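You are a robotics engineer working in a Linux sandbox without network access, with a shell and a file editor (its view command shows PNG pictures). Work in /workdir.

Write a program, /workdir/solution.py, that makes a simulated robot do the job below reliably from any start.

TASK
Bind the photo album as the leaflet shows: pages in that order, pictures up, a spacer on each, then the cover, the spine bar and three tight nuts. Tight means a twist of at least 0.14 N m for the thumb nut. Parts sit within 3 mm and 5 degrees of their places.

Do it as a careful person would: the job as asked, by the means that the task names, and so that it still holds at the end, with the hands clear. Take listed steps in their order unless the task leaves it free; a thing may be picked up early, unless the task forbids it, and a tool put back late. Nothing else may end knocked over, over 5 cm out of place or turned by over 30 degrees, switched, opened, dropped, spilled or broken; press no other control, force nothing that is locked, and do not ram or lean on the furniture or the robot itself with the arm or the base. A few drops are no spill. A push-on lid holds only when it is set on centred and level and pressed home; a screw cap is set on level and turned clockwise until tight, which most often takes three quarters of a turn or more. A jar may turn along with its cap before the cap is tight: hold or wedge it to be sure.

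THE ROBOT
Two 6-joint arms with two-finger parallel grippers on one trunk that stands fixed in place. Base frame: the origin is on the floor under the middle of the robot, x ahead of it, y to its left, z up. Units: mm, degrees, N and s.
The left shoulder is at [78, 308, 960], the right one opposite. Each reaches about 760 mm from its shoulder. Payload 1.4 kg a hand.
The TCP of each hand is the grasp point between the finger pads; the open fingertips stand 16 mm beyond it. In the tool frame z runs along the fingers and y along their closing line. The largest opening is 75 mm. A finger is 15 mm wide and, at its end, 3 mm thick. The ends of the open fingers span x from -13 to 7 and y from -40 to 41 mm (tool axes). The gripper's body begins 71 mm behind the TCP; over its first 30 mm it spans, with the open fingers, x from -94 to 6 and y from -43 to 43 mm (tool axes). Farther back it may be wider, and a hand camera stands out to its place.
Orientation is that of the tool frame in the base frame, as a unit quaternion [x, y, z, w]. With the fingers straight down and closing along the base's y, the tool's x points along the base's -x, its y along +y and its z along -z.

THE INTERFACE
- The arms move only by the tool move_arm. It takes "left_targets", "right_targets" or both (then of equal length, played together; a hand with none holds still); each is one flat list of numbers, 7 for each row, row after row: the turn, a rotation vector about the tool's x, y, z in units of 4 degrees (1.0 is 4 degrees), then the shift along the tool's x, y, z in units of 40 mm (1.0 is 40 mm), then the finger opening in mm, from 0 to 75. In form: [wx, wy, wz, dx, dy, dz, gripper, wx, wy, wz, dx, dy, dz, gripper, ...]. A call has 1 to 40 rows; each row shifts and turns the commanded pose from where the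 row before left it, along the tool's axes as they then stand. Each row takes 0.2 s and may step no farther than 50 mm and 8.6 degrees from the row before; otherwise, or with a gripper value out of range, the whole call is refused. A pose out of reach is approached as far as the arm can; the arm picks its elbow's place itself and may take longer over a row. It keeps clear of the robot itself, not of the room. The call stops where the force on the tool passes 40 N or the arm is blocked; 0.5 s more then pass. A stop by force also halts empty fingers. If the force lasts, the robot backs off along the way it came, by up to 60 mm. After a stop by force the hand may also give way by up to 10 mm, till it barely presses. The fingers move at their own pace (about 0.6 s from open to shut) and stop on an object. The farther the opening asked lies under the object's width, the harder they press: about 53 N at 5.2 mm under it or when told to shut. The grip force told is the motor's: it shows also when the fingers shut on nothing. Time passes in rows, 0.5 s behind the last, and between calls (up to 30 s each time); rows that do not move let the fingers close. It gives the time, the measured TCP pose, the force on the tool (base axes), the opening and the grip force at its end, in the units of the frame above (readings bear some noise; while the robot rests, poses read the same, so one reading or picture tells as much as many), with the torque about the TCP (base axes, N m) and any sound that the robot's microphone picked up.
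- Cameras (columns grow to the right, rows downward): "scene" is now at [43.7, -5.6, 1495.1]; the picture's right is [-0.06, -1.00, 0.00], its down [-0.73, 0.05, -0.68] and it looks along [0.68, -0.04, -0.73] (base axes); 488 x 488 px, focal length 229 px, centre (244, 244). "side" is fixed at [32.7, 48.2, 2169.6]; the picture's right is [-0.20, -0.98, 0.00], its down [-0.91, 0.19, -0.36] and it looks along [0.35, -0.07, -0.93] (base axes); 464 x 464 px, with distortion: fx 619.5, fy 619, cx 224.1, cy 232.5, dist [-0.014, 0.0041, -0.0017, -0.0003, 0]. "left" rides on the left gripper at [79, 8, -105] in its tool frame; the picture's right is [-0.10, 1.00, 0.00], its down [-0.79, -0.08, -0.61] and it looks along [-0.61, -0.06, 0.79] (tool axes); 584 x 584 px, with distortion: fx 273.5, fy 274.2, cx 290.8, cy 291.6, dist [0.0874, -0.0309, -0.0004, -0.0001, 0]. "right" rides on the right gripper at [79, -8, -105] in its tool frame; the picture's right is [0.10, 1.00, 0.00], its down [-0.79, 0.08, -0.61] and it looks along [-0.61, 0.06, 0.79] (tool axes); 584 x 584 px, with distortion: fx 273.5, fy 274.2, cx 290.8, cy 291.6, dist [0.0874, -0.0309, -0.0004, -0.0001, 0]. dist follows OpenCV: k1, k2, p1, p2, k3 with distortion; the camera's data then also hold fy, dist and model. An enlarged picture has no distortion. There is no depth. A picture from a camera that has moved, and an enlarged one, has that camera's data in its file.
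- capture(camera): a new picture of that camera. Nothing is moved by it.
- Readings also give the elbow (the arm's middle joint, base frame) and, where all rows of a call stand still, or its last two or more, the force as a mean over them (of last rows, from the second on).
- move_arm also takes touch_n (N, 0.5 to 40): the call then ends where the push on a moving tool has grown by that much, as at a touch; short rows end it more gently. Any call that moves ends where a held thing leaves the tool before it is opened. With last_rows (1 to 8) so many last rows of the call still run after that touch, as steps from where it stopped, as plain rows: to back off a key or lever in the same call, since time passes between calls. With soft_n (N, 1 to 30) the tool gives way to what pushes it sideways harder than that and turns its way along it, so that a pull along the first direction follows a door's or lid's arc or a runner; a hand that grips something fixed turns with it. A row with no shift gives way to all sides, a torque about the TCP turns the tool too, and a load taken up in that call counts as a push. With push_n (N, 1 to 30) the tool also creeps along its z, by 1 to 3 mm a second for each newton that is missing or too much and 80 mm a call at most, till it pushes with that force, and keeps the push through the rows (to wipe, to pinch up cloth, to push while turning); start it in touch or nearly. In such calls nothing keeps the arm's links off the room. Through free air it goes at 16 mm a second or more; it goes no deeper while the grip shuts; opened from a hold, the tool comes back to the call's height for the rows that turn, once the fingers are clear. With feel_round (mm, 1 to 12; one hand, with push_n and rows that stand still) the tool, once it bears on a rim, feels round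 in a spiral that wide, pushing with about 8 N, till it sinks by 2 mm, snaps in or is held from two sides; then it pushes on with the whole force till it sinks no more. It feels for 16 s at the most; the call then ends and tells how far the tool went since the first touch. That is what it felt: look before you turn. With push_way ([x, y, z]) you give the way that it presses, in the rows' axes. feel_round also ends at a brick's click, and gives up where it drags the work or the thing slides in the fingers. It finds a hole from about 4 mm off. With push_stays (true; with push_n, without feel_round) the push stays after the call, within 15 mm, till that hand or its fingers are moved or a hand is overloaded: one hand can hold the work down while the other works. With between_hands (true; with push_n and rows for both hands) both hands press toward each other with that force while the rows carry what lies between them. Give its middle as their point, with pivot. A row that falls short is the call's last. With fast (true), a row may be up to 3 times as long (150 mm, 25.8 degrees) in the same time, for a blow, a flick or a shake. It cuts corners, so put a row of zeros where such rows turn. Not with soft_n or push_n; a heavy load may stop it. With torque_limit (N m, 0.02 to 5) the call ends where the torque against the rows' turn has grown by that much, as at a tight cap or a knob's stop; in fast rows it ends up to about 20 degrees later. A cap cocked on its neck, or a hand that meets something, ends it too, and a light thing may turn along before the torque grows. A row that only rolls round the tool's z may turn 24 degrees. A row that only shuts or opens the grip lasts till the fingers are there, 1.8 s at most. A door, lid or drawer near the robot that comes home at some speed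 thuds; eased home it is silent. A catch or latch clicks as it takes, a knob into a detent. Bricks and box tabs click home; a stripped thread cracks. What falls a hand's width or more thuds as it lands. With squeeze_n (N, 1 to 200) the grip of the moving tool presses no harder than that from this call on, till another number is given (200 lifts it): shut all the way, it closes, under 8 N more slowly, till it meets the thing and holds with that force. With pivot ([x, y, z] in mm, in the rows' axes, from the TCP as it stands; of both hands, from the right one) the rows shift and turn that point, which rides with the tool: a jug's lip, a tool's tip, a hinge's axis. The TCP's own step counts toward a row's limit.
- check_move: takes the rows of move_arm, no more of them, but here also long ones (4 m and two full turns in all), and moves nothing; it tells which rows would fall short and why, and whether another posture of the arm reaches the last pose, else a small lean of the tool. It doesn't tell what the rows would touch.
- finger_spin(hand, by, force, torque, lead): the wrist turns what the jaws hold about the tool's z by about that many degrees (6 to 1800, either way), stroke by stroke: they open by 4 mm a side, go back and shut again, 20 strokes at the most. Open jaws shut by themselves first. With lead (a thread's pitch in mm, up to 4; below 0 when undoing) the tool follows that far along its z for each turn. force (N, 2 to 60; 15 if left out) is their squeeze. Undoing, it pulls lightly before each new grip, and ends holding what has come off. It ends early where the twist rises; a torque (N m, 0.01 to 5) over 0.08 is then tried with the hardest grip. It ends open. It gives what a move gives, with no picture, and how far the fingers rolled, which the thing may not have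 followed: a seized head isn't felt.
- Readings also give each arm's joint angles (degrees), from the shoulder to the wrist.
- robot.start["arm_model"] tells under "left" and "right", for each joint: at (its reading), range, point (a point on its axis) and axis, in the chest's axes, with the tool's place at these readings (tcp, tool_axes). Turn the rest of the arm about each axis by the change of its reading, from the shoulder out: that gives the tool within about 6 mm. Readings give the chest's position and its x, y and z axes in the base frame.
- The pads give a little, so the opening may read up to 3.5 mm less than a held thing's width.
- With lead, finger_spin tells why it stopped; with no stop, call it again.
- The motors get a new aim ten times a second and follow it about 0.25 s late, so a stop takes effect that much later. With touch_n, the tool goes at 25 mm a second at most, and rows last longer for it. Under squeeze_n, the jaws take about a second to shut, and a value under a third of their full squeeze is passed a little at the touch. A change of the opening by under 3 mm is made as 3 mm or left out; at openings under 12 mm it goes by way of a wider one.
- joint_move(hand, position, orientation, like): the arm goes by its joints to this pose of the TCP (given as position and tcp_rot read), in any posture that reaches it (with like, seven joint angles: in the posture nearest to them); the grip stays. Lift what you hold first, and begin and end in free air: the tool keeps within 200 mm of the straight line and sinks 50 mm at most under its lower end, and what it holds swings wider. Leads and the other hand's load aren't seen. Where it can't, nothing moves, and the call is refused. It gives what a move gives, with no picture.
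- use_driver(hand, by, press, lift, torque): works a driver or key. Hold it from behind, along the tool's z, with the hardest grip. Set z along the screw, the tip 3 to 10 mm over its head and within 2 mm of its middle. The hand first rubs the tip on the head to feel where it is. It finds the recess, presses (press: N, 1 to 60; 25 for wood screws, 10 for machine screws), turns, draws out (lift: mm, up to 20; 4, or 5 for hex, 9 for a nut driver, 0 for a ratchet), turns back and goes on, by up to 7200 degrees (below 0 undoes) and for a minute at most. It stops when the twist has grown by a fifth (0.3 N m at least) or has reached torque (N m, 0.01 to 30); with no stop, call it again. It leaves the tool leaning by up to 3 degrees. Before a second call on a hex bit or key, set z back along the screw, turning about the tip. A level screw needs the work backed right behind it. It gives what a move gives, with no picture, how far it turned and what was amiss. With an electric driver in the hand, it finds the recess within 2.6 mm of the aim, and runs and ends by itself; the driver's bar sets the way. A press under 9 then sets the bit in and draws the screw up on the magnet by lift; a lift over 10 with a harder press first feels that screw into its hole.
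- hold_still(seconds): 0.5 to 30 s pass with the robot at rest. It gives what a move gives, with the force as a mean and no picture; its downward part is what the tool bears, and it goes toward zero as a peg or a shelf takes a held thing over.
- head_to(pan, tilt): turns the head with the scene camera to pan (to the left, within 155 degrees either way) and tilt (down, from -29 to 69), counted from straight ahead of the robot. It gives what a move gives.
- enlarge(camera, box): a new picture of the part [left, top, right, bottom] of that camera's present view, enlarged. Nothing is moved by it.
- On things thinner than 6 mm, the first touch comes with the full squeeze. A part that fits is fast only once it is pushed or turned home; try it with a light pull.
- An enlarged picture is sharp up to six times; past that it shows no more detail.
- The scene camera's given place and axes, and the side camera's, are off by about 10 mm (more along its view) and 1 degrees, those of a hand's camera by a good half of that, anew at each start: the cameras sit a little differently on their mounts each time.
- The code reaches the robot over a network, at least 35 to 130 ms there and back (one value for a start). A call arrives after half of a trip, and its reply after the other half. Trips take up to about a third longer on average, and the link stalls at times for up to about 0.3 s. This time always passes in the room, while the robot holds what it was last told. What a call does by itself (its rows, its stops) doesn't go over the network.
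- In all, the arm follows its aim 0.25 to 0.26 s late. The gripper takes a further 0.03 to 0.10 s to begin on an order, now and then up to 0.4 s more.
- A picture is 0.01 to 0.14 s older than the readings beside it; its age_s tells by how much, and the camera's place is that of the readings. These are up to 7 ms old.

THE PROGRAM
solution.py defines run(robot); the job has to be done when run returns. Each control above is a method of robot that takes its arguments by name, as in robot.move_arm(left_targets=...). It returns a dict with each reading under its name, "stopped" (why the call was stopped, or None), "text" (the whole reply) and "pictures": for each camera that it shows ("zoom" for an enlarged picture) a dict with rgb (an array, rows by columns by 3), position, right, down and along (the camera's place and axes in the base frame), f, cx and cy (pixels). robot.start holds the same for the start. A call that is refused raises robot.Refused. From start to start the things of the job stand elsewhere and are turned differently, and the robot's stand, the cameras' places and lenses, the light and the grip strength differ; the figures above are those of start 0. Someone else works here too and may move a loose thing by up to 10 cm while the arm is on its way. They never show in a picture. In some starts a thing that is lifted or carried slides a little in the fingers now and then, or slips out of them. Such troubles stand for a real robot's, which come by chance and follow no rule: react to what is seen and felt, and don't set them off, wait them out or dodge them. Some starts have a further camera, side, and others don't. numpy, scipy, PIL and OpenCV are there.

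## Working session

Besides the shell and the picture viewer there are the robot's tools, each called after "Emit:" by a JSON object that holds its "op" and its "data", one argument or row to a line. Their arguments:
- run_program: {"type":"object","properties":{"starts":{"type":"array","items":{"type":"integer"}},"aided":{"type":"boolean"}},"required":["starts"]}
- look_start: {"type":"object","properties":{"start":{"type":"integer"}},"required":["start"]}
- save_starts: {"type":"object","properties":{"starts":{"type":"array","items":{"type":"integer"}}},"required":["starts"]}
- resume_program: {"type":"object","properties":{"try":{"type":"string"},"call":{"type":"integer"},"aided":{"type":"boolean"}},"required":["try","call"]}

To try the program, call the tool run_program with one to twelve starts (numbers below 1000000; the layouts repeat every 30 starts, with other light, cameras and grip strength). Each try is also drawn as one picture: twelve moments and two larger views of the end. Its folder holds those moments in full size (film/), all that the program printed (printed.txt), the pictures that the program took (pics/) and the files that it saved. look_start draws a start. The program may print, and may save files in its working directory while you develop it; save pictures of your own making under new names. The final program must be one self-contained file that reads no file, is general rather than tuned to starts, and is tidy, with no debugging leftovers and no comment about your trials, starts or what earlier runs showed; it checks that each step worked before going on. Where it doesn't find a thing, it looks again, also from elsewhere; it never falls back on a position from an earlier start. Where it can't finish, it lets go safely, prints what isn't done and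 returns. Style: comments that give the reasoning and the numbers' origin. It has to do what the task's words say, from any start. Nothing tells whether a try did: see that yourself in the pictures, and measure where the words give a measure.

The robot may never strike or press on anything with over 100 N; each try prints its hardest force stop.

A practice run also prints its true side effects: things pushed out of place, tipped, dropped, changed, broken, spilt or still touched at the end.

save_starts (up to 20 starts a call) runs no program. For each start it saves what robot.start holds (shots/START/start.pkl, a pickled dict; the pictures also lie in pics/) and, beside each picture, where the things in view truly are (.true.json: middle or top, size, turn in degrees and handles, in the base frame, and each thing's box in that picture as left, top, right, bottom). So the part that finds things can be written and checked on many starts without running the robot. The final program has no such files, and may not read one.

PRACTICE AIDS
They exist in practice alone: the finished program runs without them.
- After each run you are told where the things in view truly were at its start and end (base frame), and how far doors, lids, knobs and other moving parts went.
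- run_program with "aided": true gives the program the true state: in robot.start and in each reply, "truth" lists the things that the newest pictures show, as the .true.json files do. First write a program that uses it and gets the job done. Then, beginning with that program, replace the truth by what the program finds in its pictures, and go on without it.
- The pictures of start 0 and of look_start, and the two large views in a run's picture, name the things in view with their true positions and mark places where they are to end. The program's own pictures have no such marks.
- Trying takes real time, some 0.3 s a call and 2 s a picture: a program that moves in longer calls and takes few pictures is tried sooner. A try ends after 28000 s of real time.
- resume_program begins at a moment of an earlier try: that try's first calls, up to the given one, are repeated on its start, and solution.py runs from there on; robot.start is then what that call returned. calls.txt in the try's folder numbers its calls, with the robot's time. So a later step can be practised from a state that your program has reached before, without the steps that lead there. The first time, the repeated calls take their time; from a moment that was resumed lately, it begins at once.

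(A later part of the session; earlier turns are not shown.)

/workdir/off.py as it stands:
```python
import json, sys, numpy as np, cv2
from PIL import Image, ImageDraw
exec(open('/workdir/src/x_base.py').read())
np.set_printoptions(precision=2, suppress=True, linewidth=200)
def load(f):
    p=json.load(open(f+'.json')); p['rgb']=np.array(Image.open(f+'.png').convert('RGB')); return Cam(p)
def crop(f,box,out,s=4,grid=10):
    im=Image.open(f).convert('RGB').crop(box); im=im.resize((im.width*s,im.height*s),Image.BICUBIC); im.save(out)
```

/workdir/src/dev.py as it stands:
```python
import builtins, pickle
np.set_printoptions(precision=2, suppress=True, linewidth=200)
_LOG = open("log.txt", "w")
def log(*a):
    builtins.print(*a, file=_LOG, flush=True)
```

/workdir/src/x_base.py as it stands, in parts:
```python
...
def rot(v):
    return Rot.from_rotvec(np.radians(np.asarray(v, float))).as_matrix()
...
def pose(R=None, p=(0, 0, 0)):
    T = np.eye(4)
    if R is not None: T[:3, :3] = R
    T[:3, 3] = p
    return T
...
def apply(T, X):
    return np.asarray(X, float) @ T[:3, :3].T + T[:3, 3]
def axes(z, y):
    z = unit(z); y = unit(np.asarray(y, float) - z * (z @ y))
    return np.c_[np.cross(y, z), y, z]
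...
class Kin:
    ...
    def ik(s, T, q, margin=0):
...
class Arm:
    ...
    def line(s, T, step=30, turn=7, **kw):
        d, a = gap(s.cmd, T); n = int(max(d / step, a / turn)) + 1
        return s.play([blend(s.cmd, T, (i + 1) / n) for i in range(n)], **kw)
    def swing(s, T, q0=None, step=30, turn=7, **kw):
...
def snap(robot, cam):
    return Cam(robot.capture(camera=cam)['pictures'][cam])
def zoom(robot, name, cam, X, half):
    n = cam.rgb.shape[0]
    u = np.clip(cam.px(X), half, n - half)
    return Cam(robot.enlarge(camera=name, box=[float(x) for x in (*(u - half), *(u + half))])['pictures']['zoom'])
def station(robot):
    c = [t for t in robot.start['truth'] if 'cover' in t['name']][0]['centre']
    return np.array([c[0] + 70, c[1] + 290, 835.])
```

View /workdir/v/a.png

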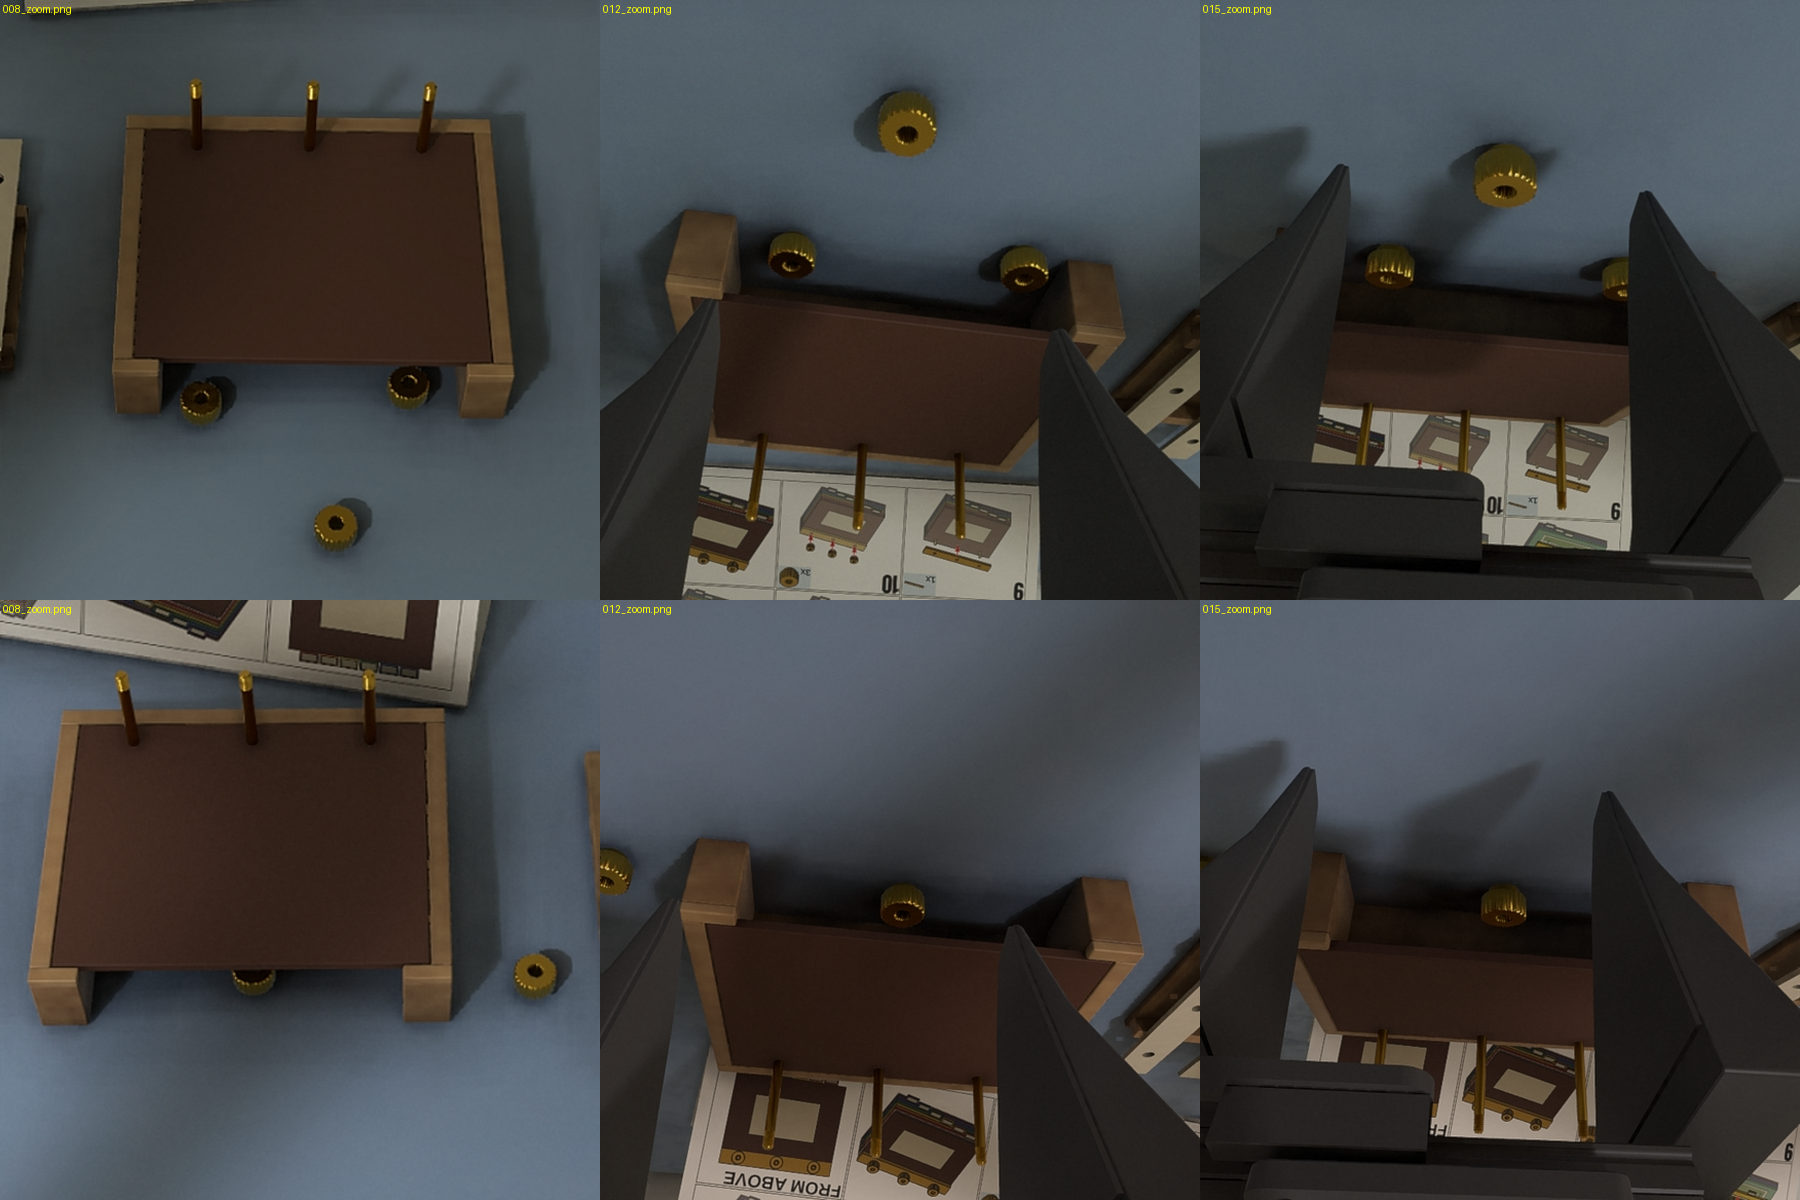

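```bash
cd /workdir; cat > t.py <<'E'
from off import *
import pickle,glob
np.set_printoptions(precision=0,suppress=True)
m=pickle.load(open('shots/0/start.pkl','rb'))['arm_model']
K={h:Kin(m[h],np.array([0,0,960.])) for h in m}
st=[(420,-90),(420,-40),(420,60),(470,-40),(470,10),(470,110),(520,-40),(520,10),(520,60),(520,110)]
def marg(k,q): 
    return min((q-k.rng[:,0]).min(),(k.rng[:,1]-q).min(),(q[2]-22)/2)
k=K['left']
D=axes([0,0,-1],[0,1,0])
for (X,Y) in st:
  print(X,Y)
  for phi in (0,4,8,12,16,20,24):
    out=[]
    for e in (0,-24):
      for th in (15,25,35):
       for yaw in (-90,90):
        G=pose(rot([0,-th,0])@D,(e,0,7))
        ms=[]
        for dy in (163,427):
            q,er=k.ik(pose(None,(X+10,Y+dy,758))@G,[0,50,60,60,90,0]); ms.append(marg(k,q) if er<.5 else -9)
        for z in (845,795):
            q2,er=k.ik(pose(rot([0,-phi,0])@rot([0,0,yaw]),(X+74,Y,z))@G,[30,60,50,60,90,yaw*.8]); ms.append(marg(k,q2) if er<.5 else -9)
        out.append((min(ms),e,th,yaw,np.array(ms),q2))
    out.sort(key=lambda o:-o[0])
    o=out[0]
    if o[0]>0: print('   phi',phi,round(o[0]),*o[1:])
    if o[0]>7: break
print('nuts: yaw range about the post, left arm')
for P in [(494,58),(494,0),(544,58),(544,0),(594,168),(594,58),(594,0),(594,-20)]:
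    s=str(P)
    for th in (20,30,38,45):
        ok=[]
        for yaw in range(-150,121,10):
            q,er=k.ik(pose(rot([0,0,yaw])@rot([0,-th,0])@D,(*P,842)),[30,60,50,60,90,0])
            if er<.5 and marg(k,q)>4: ok.append(yaw)
        s+=f'  th{th}: '+(f'{ok[0]}..{ok[-1]} ({len(ok)})' if ok else '-')
    print(s)
E
python3 t.py
```

```text
420 -90
   phi 0 11 -24 35 -90 [49. 34. 11. 15.] [ 35.  63.  51.  44.  62. -49.]
420 -40
   phi 0 19 -24 35 -90 [47. 37. 19. 22.] [ 31.  56.  65.  39.  60. -54.]
420 60
   phi 0 27 -24 35 -90 [36. 49. 27. 29.] [ 20.  47.  81.  39.  57. -66.]
470 -40
   phi 4 8 -24 35 -90 [47. 49.  8. 12.] [ 29.  66.  46.  46.  62. -57.]
470 10
   phi 0 9 -24 35 -90 [50. 50.  9. 13.] [ 23.  64.  49.  52.  58. -62.]
470 110
   phi 0 17 -24 35 -90 [46. 42. 17. 20.] [ 12.  57.  62.  52.  56. -75.]
520 -40
   phi 16 8 -24 35 -90 [41. 45.  8. 12.] [ 28.  68.  45.  36.  66. -61.]
520 10
   phi 12 9 -24 35 -90 [44. 43.  9. 13.] [ 22.  65.  48.  41.  62. -65.]
520 60
   phi 8 8 -24 35 -90 [46. 40.  8. 12.] [ 17.  66.  46.  49.  59. -70.]
520 110
   phi 4 2 -24 35 -90 [47. 36.  2.  9.] [ 12.  69.  39.  60.  57. -76.]
   phi 8 12 -24 35 -90 [47. 36. 12. 15.] [ 12.  62.  53.  49.  57. -76.]
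nuts: yaw range about the post, left arm
(494, 58)  th20: -130..70 (21)  th30: -120..60 (19)  th38: -120..60 (19)  th45: -110..50 (17)
(494, 0)  th20: -100..30 (14)  th30: -110..40 (16)  th38: -110..40 (16)  th45: -110..40 (16)
(544, 58)  th20: -70..20 (10)  th30: -90..40 (14)  th38: -100..40 (15)  th45: -100..40 (15)
(544, 0)  th20: -  th30: -80..10 (10)  th38: -90..20 (12)  th45: -90..30 (13)
(594, 168)  th20: -40..10 (6)  th30: -70..50 (13)  th38: -80..50 (14)  th45: -80..50 (14)
(594, 58)  th20: -  th30: -50..0 (6)  th38: -70..20 (10)  th45: -80..30 (12)
(594, 0)  th20: -  th30: -  th38: -60..0 (7)  th45: -70..10 (9)
(594, -20)  th20: -  th30: -  th38: -50..-10 (5)  th45: -70..10 (9)
```

```bash
cd /workdir; cat > src/x1.py <<'E'
def run(robot):
    L, R = Arm(robot, 'left'), Arm(robot, 'right')
    S = station(robot) + (4, 0, -5); log(S)
    rec = {'S': S, 'truth': robot.start['truth'], 'model': robot.start['arm_model']}
    def keep(k, c, A=None):
        rec[k] = dict(rgb=c.rgb, f=c.f, fy=c.fy, c=c.c, dist=c.dist, T=c.T, hand=None if A is None else A.T, q=None if A is None else A.q, opening=None if A is None else A.opening); return c
    D = axes([0, 0, -1], [0, 1, 0])
    for A, s in ((L, 1), (R, -1)):
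        A.line(pose(D, (230, s * 490, 1010)))
    robot.head_to(pan=0, tilt=55)
    c = keep('scene', snap(robot, 'scene'))
    for i, y in enumerate((-340, 40, 420)):
        keep(f'tile{i}', zoom(robot, 'scene', c, (430, y, 750), c.f * .3))
    keep('jig', zoom(robot, 'scene', c, S + (-60, 0, -45), c.f * .15))
    keep('rack', zoom(robot, 'scene', c, S + (-74, -290, 0), c.f * .19))
    keep('leaf', zoom(robot, 'scene', c, S + (200, 0, 20), c.f * .27))
    L.swing(pose(rot([0, -35, 0]) @ D, S + (-100, 207, 10)))
    c = keep('lstrip', snap(robot, 'left'), L)
    keep('lfing', zoom(robot, 'left', c, apply(L.T, (0, 0, 0)), 130), L)
    R.swing(pose(rot([0, -10, 0]) @ D, S + (-124, -255, 135)))
    c = keep('rpage', snap(robot, 'right'), R)
    keep('rfing', zoom(robot, 'right', c, apply(R.T, (0, 0, 0)), 130), R)
    pickle.dump(rec, open('rec.pkl', 'wb'))
E
cat src/x_base.py src/dev.py src/x1.py > solution.py
```

```text
(no output)
```

Emit:
{"op": "run_program", "data": {
  "starts": [0,1,2,3,4,5,6,7,8,9],
  "aided": true
}}

```text
start 0: the program ran to its end; ended at 12 s after 16 calls; force stops 0; side effects: none; picture: runs/008_start0/film.png
truly, at the start (base frame, mm): purple album page middle [520.0, -295.0, 824.0], turned 90.0 degrees; spacer strip middle [530.0, 123.0, 756.0], turned -90.0 degrees; blue album page middle [520.0, -397.0, 824.0], turned 90.0 degrees; spacer strip middle [530.0, 167.0, 756.0], turned -90.0 degrees; green album page middle [520.0, -227.0, 824.0], turned 90.0 degrees; spacer strip middle [530.0, 211.0, 756.0], turned -90.0 degrees; yellow album page middle [520.0, -363.0, 824.0], turned 90.0 degrees; spacer strip middle [530.0, 255.0, 756.0], turned -90.0 degrees; orange album page middle [520.0, -431.0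, 824.0], turned 90.0 degrees; spacer strip middle [530.0, 299.0, 756.0], turned -90.0 degrees; red album page middle [520.0, -261.0, 824.0], turned 90.0 degrees; spacer strip middle [530.0, 343.0, 756.0], turned -90.0 degrees; album front cover middle [520.0, -330.0, 818.0], turned 90.0 degrees; spine bar middle [530.0, 387.0, 758.0], turned -90.0 degrees; thumb nut middle [469.0, -88.0, 747.0], turned -44.0 degrees; thumb nut middle [392.0, -51.0, 747.0], turned -168.0 degrees
truly, at the end (base frame, mm): purple album page middle [520.0, -295.0, 824.0], turned 90.0 degrees; spacer strip middle [530.0, 123.0, 756.0], turned -90.0 degrees; blue album page middle [520.0, -397.0, 824.0], turned 90.0 degrees; spacer strip middle [530.0, 167.0, 756.0], turned -90.0 degrees; green album page middle [520.0, -227.0, 824.0], turned 90.0 degrees; spacer strip middle [530.0, 211.0, 756.0], turned -90.0 degrees; yellow album page middle [520.0, -363.0, 824.0], turned 90.0 degrees; spacer strip middle [530.0, 255.0, 756.0], turned -90.0 degrees; orange album page middle [520.0, -431.0, 824.0], turned 90.0 degrees; spacer strip middle [530.0, 299.0, 756.0], turned -90.0 degrees; red album page middle [520.0, -261.0, 824.0], turned 90.0 degrees; spacer strip middle [530.0, 343.0, 756.0], turned -90.0 degrees; album front cover middle [520.0, -330.0, 818.0], turned 90.0 degrees; spine bar middle [530.0, 387.0, 758.0], turned -90.0 degrees; thumb nut middle [469.0, -88.0, 747.0], turned -44.0 degrees; thumb nut middle [392.0, -51.0, 747.0], turned -168.0 degrees

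start 1: the program ran to its end; ended at 13 s after 16 calls; force stops 0; side effects: none; picture: runs/008_start1/film.png
truly, at the start (base frame, mm): purple album page middle [420.0, -295.0, 824.0], turned 90.0 degrees; spacer strip middle [430.0, 123.0, 756.0], turned -90.0 degrees; blue album page middle [420.0, -397.0, 824.0], turned 90.0 degrees; spacer strip middle [430.0, 167.0, 756.0], turned -90.0 degrees; green album page middle [420.0, -227.0, 824.0], turned 90.0 degrees; spacer strip middle [430.0, 211.0, 756.0], turned -90.0 degrees; yellow album page middle [420.0, -363.0, 824.0], turned 90.0 degrees; spacer strip middle [430.0, 255.0, 756.0], turned -90.0 degrees; orange album page middle [420.0, -431.0, 824.0], turned 90.0 degrees; spacer strip middle [430.0, 299.0, 756.0], turned -90.0 degrees; red album page middle [420.0, -261.0, 824.0], turned 90.0 degrees; spacer strip middle [430.0, 343.0, 756.0], turned -90.0 degrees; album front cover middle [420.0, -330.0, 818.0], turned 90.0 degrees; spine bar middle [430.0, 387.0, 758.0], turned -90.0 degrees; thumb nut middle [338.0, 67.0, 747.0], turned -88.0 degrees; thumb nut middle [355.0, 10.0, 747.0], turned -175.0 degrees
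truly, at the end (base frame, mm): purple album page middle [420.0, -295.0, 824.0], turned 90.0 degrees; spacer strip middle [430.0, 123.0, 756.0], turned -90.0 degrees; blue album page middle [420.0, -397.0, 824.0], turned 90.0 degrees; spacer strip middle [430.0, 167.0, 756.0], turned -90.0 degrees; green album page middle [420.0, -227.0, 824.0], turned 90.0 degrees; spacer strip middle [430.0, 211.0, 756.0], turned -90.0 degrees; yellow album page middle [420.0, -363.0, 824.0], turned 90.0 degrees; spacer strip middle [430.0, 255.0, 756.0], turned -90.0 degrees; orange album page middle [420.0, -431.0, 824.0], turned 90.0 degrees; spacer strip middle [430.0, 299.0, 756.0], turned -90.0 degrees; red album page middle [420.0, -261.0, 824.0], turned 90.0 degrees; spacer strip middle [430.0, 343.0, 756.0], turned -90.0 degrees; album front cover middle [420.0, -330.0, 818.0], turned 90.0 degrees; spine bar middle [430.0, 387.0, 758.0], turned -90.0 degrees; thumb nut middle [338.0, 67.0, 747.0], turned -88.0 degrees; thumb nut middle [355.0, 10.0, 747.0], turned -175.0 degrees

start 2: the program ran to its end; ended at 13 s after 16 calls; force stops 0; side effects: none; picture: runs/008_start2/film.png
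truly, at the start (base frame, mm): purple album page middle [420.0, -245.0, 824.0], turned 90.0 degrees; spacer strip middle [430.0, 173.0, 756.0], turned -90.0 degrees; blue album page middle [420.0, -347.0, 824.0], turned 90.0 degrees; spacer strip middle [430.0, 217.0, 756.0], turned -90.0 degrees; green album page middle [420.0, -177.0, 824.0], turned 90.0 degrees; spacer strip middle [430.0, 261.0, 756.0], turned -90.0 degrees; yellow album page middle [420.0, -313.0, 824.0], turned 90.0 degrees; spacer strip middle [430.0, 305.0, 756.0], turned -90.0 degrees; orange album page middle [420.0, -381.0, 824.0], turned 90.0 degrees; spacer strip middle [430.0, 349.0, 756.0], turned -90.0 degrees; red album page middle [420.0, -211.0, 824.0], turned 90.0 degrees; spacer strip middle [430.0, 393.0, 756.0], turned -90.0 degrees; album front cover middle [420.0, -280.0, 818.0], turned 90.0 degrees; spine bar middle [430.0, 437.0, 758.0], turned -90.0 degrees; thumb nut middle [302.0, 213.0, 747.0], turned -160.0 degrees; thumb nut middle [330.0, 101.0, 747.0], turned -69.0 degrees
truly, at the end (base frame, mm): purple album page middle [420.0, -245.0, 824.0], turned 90.0 degrees; spacer strip middle [430.0, 173.0, 756.0], turned -90.0 degrees; blue album page middle [420.0, -347.0, 824.0], turned 90.0 degrees; spacer strip middle [430.0, 217.0, 756.0], turned -90.0 degrees; green album page middle [420.0, -177.0, 824.0], turned 90.0 degrees; spacer strip middle [430.0, 261.0, 756.0], turned -90.0 degrees; yellow album page middle [420.0, -313.0, 824.0], turned 90.0 degrees; spacer strip middle [430.0, 305.0, 756.0], turned -90.0 degrees; orange album page middle [420.0, -381.0, 824.0], turned 90.0 degrees; spacer strip middle [430.0, 349.0, 756.0], turned -90.0 degrees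; red album page middle [420.0, -211.0, 824.0], turned 90.0 degrees; spacer strip middle [430.0, 393.0, 756.0], turned -90.0 degrees; album front cover middle [420.0, -280.0, 818.0], turned 90.0 degrees; spine bar middle [430.0, 437.0, 758.0], turned -90.0 degrees; thumb nut middle [302.0, 213.0, 747.0], turned -160.0 degrees; thumb nut middle [330.0, 101.0, 747.0], turned -69.0 degrees

start 3: the program ran to its end; ended at 12 s after 16 calls; force stops 0; side effects: none; picture: runs/008_start3/film.png
truly, at the start (base frame, mm): purple album page middle [420.0, -345.0, 824.0], turned 90.0 degrees; spacer strip middle [430.0, 73.0, 756.0], turned -90.0 degrees; blue album page middle [420.0, -447.0, 824.0], turned 90.0 degrees; spacer strip middle [430.0, 117.0, 756.0], turned -90.0 degrees; green album page middle [420.0, -277.0, 824.0], turned 90.0 degrees; spacer strip middle [430.0, 161.0, 756.0], turned -90.0 degrees; yellow album page middle [420.0, -413.0, 824.0], turned 90.0 degrees; spacer strip middle [430.0, 205.0, 756.0], turned -90.0 degrees; orange album page middle [420.0, -481.0, 824.0], turned 90.0 degrees; spacer strip middle [430.0, 249.0, 756.0], turned -90.0 degrees; red album page middle [420.0, -311.0, 824.0], turned 90.0 degrees; spacer strip middle [430.0, 293.0, 756.0], turned -90.0 degrees; album front cover middle [420.0, -380.0, 818.0], turned 90.0 degrees; spine bar middle [430.0, 337.0, 758.0], turned -90.0 degrees; thumb nut middle [431.0, 393.0, 747.0], turned 135.0 degrees; thumb nut middle [247.0, 243.0, 747.0], turned -126.0 degrees
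truly, at the end (base frame, mm): purple album page middle [420.0, -345.0, 824.0], turned 90.0 degrees; spacer strip middle [430.0, 73.0, 756.0], turned -90.0 degrees; blue album page middle [420.0, -447.0, 824.0], turned 90.0 degrees; spacer strip middle [430.0, 117.0, 756.0], turned -90.0 degrees; green album page middle [420.0, -277.0, 824.0], turned 90.0 degrees; spacer strip middle [430.0, 161.0, 756.0], turned -90.0 degrees; yellow album page middle [420.0, -413.0, 824.0], turned 90.0 degrees; spacer strip middle [430.0, 205.0, 756.0], turned -90.0 degrees; orange album page middle [420.0, -481.0, 824.0], turned 90.0 degrees; spacer strip middle [430.0, 249.0, 756.0], turned -90.0 degrees; red album page middle [420.0, -311.0, 824.0], turned 90.0 degrees; spacer strip middle [430.0, 293.0, 756.0], turned -90.0 degrees; album front cover middle [420.0, -380.0, 818.0], turned 90.0 degrees; spine bar middle [430.0, 337.0, 758.0], turned -90.0 degrees; thumb nut middle [431.0, 393.0, 747.0], turned 135.0 degrees; thumb nut middle [247.0, 243.0, 747.0], turned -126.0 degrees

start 4: the program ran to its end; ended at 13 s after 16 calls; force stops 0; side effects: none; picture: runs/008_start4/film.png
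truly, at the start (base frame, mm): purple album page middle [420.0, -295.0, 824.0], turned 90.0 degrees; spacer strip middle [430.0, 123.0, 756.0], turned -90.0 degrees; blue album page middle [420.0, -397.0, 824.0], turned 90.0 degrees; spacer strip middle [430.0, 167.0, 756.0], turned -90.0 degrees; green album page middle [420.0, -227.0, 824.0], turned 90.0 degrees; spacer strip middle [430.0, 211.0, 756.0], turned -90.0 degrees; yellow album page middle [420.0, -363.0, 824.0], turned 90.0 degrees; spacer strip middle [430.0, 255.0, 756.0], turned -90.0 degrees; orange album page middle [420.0, -431.0, 824.0], turned 90.0 degrees; spacer strip middle [430.0, 299.0, 756.0], turned -90.0 degrees; red album page middle [420.0, -261.0, 824.0], turned 90.0 degrees; spacer strip middle [430.0, 343.0, 756.0], turned -90.0 degrees; album front cover middle [420.0, -330.0, 818.0], turned 90.0 degrees; spine bar middle [430.0, 387.0, 758.0], turned -90.0 degrees; thumb nut middle [369.0, -26.0, 747.0], turned -79.0 degrees; thumb nut middle [305.0, -98.0, 747.0], turned 162.0 degrees
truly, at the end (base frame, mm): purple album page middle [420.0, -295.0, 824.0], turned 90.0 degrees; spacer strip middle [430.0, 123.0, 756.0], turned -90.0 degrees; blue album page middle [420.0, -397.0, 824.0], turned 90.0 degrees; spacer strip middle [430.0, 167.0, 756.0], turned -90.0 degrees; green album page middle [420.0, -227.0, 824.0], turned 90.0 degrees; spacer strip middle [430.0, 211.0, 756.0], turned -90.0 degrees; yellow album page middle [420.0, -363.0, 824.0], turned 90.0 degrees; spacer strip middle [430.0, 255.0, 756.0], turned -90.0 degrees; orange album page middle [420.0, -431.0, 824.0], turned 90.0 degrees; spacer strip middle [430.0, 299.0, 756.0], turned -90.0 degrees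; red album page middle [420.0, -261.0, 824.0], turned 90.0 degrees; spacer strip middle [430.0, 343.0, 756.0], turned -90.0 degrees; album front cover middle [420.0, -330.0, 818.0], turned 90.0 degrees; spine bar middle [430.0, 387.0, 758.0], turned -90.0 degrees; thumb nut middle [369.0, -26.0, 747.0], turned -79.0 degrees; thumb nut middle [305.0, -98.0, 747.0], turned 162.0 degrees

start 5: the program ran to its end; ended at 11 s after 16 calls; force stops 0; side effects: none; picture: runs/008_start5/film.png
truly, at the start (base frame, mm): purple album page middle [520.0, -195.0, 824.0], turned 90.0 degrees; spacer strip middle [530.0, 223.0, 756.0], turned -90.0 degrees; blue album page middle [520.0, -297.0, 824.0], turned 90.0 degrees; spacer strip middle [530.0, 267.0, 756.0], turned -90.0 degrees; green album page middle [520.0, -127.0, 824.0], turned 90.0 degrees; spacer strip middle [530.0, 311.0, 756.0], turned -90.0 degrees; yellow album page middle [520.0, -263.0, 824.0], turned 90.0 degrees; spacer strip middle [530.0, 355.0, 756.0], turned -90.0 degrees; orange album page middle [520.0, -331.0, 824.0], turned 90.0 degrees; spacer strip middle [530.0, 399.0, 756.0], turned -90.0 degrees; red album page middle [520.0, -161.0, 824.0], turned 90.0 degrees; spacer strip middle [530.0, 443.0, 756.0], turned -90.0 degrees; album front cover middle [520.0, -230.0, 818.0], turned 90.0 degrees; spine bar middle [530.0, 487.0, 758.0], turned -90.0 degrees; thumb nut middle [342.0, 192.0, 747.0], turned -139.0 degrees; thumb nut middle [397.0, 110.0, 747.0], turned 34.0 degrees
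truly, at the end (base frame, mm): purple album page middle [520.0, -195.0, 824.0], turned 90.0 degrees; spacer strip middle [530.0, 223.0, 756.0], turned -90.0 degrees; blue album page middle [520.0, -297.0, 824.0], turned 90.0 degrees; spacer strip middle [530.0, 267.0, 756.0], turned -90.0 degrees; green album page middle [520.0, -127.0, 824.0], turned 90.0 degrees; spacer strip middle [530.0, 311.0, 756.0], turned -90.0 degrees; yellow album page middle [520.0, -263.0, 824.0], turned 90.0 degrees; spacer strip middle [530.0, 355.0, 756.0], turned -90.0 degrees; orange album page middle [520.0, -331.0, 824.0], turned 90.0 degrees; spacer strip middle [530.0, 399.0, 756.0], turned -90.0 degrees; red album page middle [520.0, -161.0, 824.0], turned 90.0 degrees; spacer strip middle [530.0, 443.0, 756.0], turned -90.0 degrees; album front cover middle [520.0, -230.0, 818.0], turned 90.0 degrees; spine bar middle [530.0, 487.0, 758.0], turned -90.0 degrees; thumb nut middle [342.0, 192.0, 747.0], turned -139.0 degrees; thumb nut middle [397.0, 110.0, 747.0], turned 34.0 degrees

start 6: the program ran to its end; ended at 12 s after 16 calls; force stops 0; side effects: none; picture: runs/008_start6/film.png
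truly, at the start (base frame, mm): purple album page middle [470.0, -245.0, 824.0], turned 90.0 degrees; spacer strip middle [480.0, 173.0, 756.0], turned -90.0 degrees; blue album page middle [470.0, -347.0, 824.0], turned 90.0 degrees; spacer strip middle [480.0, 217.0, 756.0], turned -90.0 degrees; green album page middle [470.0, -177.0, 824.0], turned 90.0 degrees; spacer strip middle [480.0, 261.0, 756.0], turned -90.0 degrees; yellow album page middle [470.0, -313.0, 824.0], turned 90.0 degrees; spacer strip middle [480.0, 305.0, 756.0], turned -90.0 degrees; orange album page middle [470.0, -381.0, 824.0], turned 90.0 degrees; spacer strip middle [480.0, 349.0, 756.0], turned -90.0 degrees; red album page middle [470.0, -211.0, 824.0], turned 90.0 degrees; spacer strip middle [480.0, 393.0, 756.0], turned -90.0 degrees; album front cover middle [470.0, -280.0, 818.0], turned 90.0 degrees; spine bar middle [480.0, 437.0, 758.0], turned -90.0 degrees; thumb nut middle [328.0, 101.0, 747.0], turned 76.0 degrees; thumb nut middle [384.0, 3.0, 747.0], turned 29.0 degrees
truly, at the end (base frame, mm): purple album page middle [470.0, -245.0, 824.0], turned 90.0 degrees; spacer strip middle [480.0, 173.0, 756.0], turned -90.0 degrees; blue album page middle [470.0, -347.0, 824.0], turned 90.0 degrees; spacer strip middle [480.0, 217.0, 756.0], turned -90.0 degrees; green album page middle [470.0, -177.0, 824.0], turned 90.0 degrees; spacer strip middle [480.0, 261.0, 756.0], turned -90.0 degrees; yellow album page middle [470.0, -313.0, 824.0], turned 90.0 degrees; spacer strip middle [480.0, 305.0, 756.0], turned -90.0 degrees; orange album page middle [470.0, -381.0, 824.0], turned 90.0 degrees; spacer strip middle [480.0, 349.0, 756.0], turned -90.0 degrees;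 red album page middle [470.0, -211.0, 824.0], turned 90.0 degrees; spacer strip middle [480.0, 393.0, 756.0], turned -90.0 degrees; album front cover middle [470.0, -280.0, 818.0], turned 90.0 degrees; spine bar middle [480.0, 437.0, 758.0], turned -90.0 degrees; thumb nut middle [328.0, 101.0, 747.0], turned 76.0 degrees; thumb nut middle [384.0, 3.0, 747.0], turned 29.0 degrees

start 7: the program ran to its end; ended at 12 s after 16 calls; force stops 0; side effects: none; picture: runs/008_start7/film.png
truly, at the start (base frame, mm): purple album page middle [470.0, -295.0, 824.0], turned 90.0 degrees; spacer strip middle [480.0, 123.0, 756.0], turned -90.0 degrees; blue album page middle [470.0, -397.0, 824.0], turned 90.0 degrees; spacer strip middle [480.0, 167.0, 756.0], turned -90.0 degrees; green album page middle [470.0, -227.0, 824.0], turned 90.0 degrees; spacer strip middle [480.0, 211.0, 756.0], turned -90.0 degrees; yellow album page middle [470.0, -363.0, 824.0], turned 90.0 degrees; spacer strip middle [480.0, 255.0, 756.0], turned -90.0 degrees; orange album page middle [470.0, -431.0, 824.0], turned 90.0 degrees; spacer strip middle [480.0, 299.0, 756.0], turned -90.0 degrees; red album page middle [470.0, -261.0, 824.0], turned 90.0 degrees; spacer strip middle [480.0, 343.0, 756.0], turned -90.0 degrees; album front cover middle [470.0, -330.0, 818.0], turned 90.0 degrees; spine bar middle [480.0, 387.0, 758.0], turned -90.0 degrees; thumb nut middle [307.0, 175.0, 747.0], turned 49.0 degrees; thumb nut middle [310.0, -122.0, 747.0], turned -2.0 degrees
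truly, at the end (base frame, mm): purple album page middle [470.0, -295.0, 824.0], turned 90.0 degrees; spacer strip middle [480.0, 123.0, 756.0], turned -90.0 degrees; blue album page middle [470.0, -397.0, 824.0], turned 90.0 degrees; spacer strip middle [480.0, 167.0, 756.0], turned -90.0 degrees; green album page middle [470.0, -227.0, 824.0], turned 90.0 degrees; spacer strip middle [480.0, 211.0, 756.0], turned -90.0 degrees; yellow album page middle [470.0, -363.0, 824.0], turned 90.0 degrees; spacer strip middle [480.0, 255.0, 756.0], turned -90.0 degrees; orange album page middle [470.0, -431.0, 824.0], turned 90.0 degrees; spacer strip middle [480.0, 299.0, 756.0], turned -90.0 degrees; red album page middle [470.0, -261.0, 824.0], turned 90.0 degrees; spacer strip middle [480.0, 343.0, 756.0], turned -90.0 degrees; album front cover middle [470.0, -330.0, 818.0], turned 90.0 degrees; spine bar middle [480.0, 387.0, 758.0], turned -90.0 degrees; thumb nut middle [307.0, 175.0, 747.0], turned 49.0 degrees; thumb nut middle [310.0, -122.0, 747.0], turned -2.0 degrees

start 8: the program ran to its end; ended at 12 s after 16 calls; force stops 0; side effects: none; picture: runs/008_start8/film.png
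truly, at the start (base frame, mm): purple album page middle [420.0, -245.0, 824.0], turned 90.0 degrees; spacer strip middle [430.0, 173.0, 756.0], turned -90.0 degrees; blue album page middle [420.0, -347.0, 824.0], turned 90.0 degrees; spacer strip middle [430.0, 217.0, 756.0], turned -90.0 degrees; green album page middle [420.0, -177.0, 824.0], turned 90.0 degrees; spacer strip middle [430.0, 261.0, 756.0], turned -90.0 degrees; yellow album page middle [420.0, -313.0, 824.0], turned 90.0 degrees; spacer strip middle [430.0, 305.0, 756.0], turned -90.0 degrees; orange album page middle [420.0, -381.0, 824.0], turned 90.0 degrees; spacer strip middle [430.0, 349.0, 756.0], turned -90.0 degrees; red album page middle [420.0, -211.0, 824.0], turned 90.0 degrees; spacer strip middle [430.0, 393.0, 756.0], turned -90.0 degrees; album front cover middle [420.0, -280.0, 818.0], turned 90.0 degrees; spine bar middle [430.0, 437.0, 758.0], turned -90.0 degrees; thumb nut middle [296.0, 311.0, 747.0], turned 70.0 degrees; thumb nut middle [248.0, 252.0, 747.0], turned 44.0 degrees
truly, at the end (base frame, mm): purple album page middle [420.0, -245.0, 824.0], turned 90.0 degrees; spacer strip middle [430.0, 173.0, 756.0], turned -90.0 degrees; blue album page middle [420.0, -347.0, 824.0], turned 90.0 degrees; spacer strip middle [430.0, 217.0, 756.0], turned -90.0 degrees; green album page middle [420.0, -177.0, 824.0], turned 90.0 degrees; spacer strip middle [430.0, 261.0, 756.0], turned -90.0 degrees; yellow album page middle [420.0, -313.0, 824.0], turned 90.0 degrees; spacer strip middle [430.0, 305.0, 756.0], turned -90.0 degrees; orange album page middle [420.0, -381.0, 824.0], turned 90.0 degrees; spacer strip middle [430.0, 349.0, 756.0], turned -90.0 degrees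; red album page middle [420.0, -211.0, 824.0], turned 90.0 degrees; spacer strip middle [430.0, 393.0, 756.0], turned -90.0 degrees; album front cover middle [420.0, -280.0, 818.0], turned 90.0 degrees; spine bar middle [430.0, 437.0, 758.0], turned -90.0 degrees; thumb nut middle [296.0, 311.0, 747.0], turned 70.0 degrees; thumb nut middle [248.0, 252.0, 747.0], turned 44.0 degrees

start 9: the program ran to its end; ended at 13 s after 16 calls; force stops 0; side effects: none; picture: runs/008_start9/film.png
truly, at the start (base frame, mm): purple album page middle [470.0, -195.0, 824.0], turned 90.0 degrees; spacer strip middle [480.0, 223.0, 756.0], turned -90.0 degrees; blue album page middle [470.0, -297.0, 824.0], turned 90.0 degrees; spacer strip middle [480.0, 267.0, 756.0], turned -90.0 degrees; green album page middle [470.0, -127.0, 824.0], turned 90.0 degrees; spacer strip middle [480.0, 311.0, 756.0], turned -90.0 degrees; yellow album page middle [470.0, -263.0, 824.0], turned 90.0 degrees; spacer strip middle [480.0, 355.0, 756.0], turned -90.0 degrees; orange album page middle [470.0, -331.0, 824.0], turned 90.0 degrees; spacer strip middle [480.0, 399.0, 756.0], turned -90.0 degrees; red album page middle [470.0, -161.0, 824.0], turned 90.0 degrees; spacer strip middle [480.0, 443.0, 756.0], turned -90.0 degrees; album front cover middle [470.0, -230.0, 818.0], turned 90.0 degrees; spine bar middle [480.0, 487.0, 758.0], turned -90.0 degrees; thumb nut middle [366.0, 364.0, 747.0], turned -66.0 degrees; thumb nut middle [249.0, 408.0, 747.0], turned -5.0 degrees
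truly, at the end (base frame, mm): purple album page middle [470.0, -195.0, 824.0], turned 90.0 degrees; spacer strip middle [480.0, 223.0, 756.0], turned -90.0 degrees; blue album page middle [470.0, -297.0, 824.0], turned 90.0 degrees; spacer strip middle [480.0, 267.0, 756.0], turned -90.0 degrees; green album page middle [470.0, -127.0, 824.0], turned 90.0 degrees; spacer strip middle [480.0, 311.0, 756.0], turned -90.0 degrees; yellow album page middle [470.0, -263.0, 824.0], turned 90.0 degrees; spacer strip middle [480.0, 355.0, 756.0], turned -90.0 degrees; orange album page middle [470.0, -331.0, 824.0], turned 90.0 degrees; spacer strip middle [480.0, 399.0, 756.0], turned -90.0 degrees; red album page middle [470.0, -161.0, 824.0], turned 90.0 degrees; spacer strip middle [480.0, 443.0, 756.0], turned -90.0 degrees; album front cover middle [470.0, -230.0, 818.0], turned 90.0 degrees; spine bar middle [480.0, 487.0, 758.0], turned -90.0 degrees; thumb nut middle [366.0, 364.0, 747.0], turned -66.0 degrees; thumb nut middle [249.0, 408.0, 747.0], turned -5.0 degrees
```

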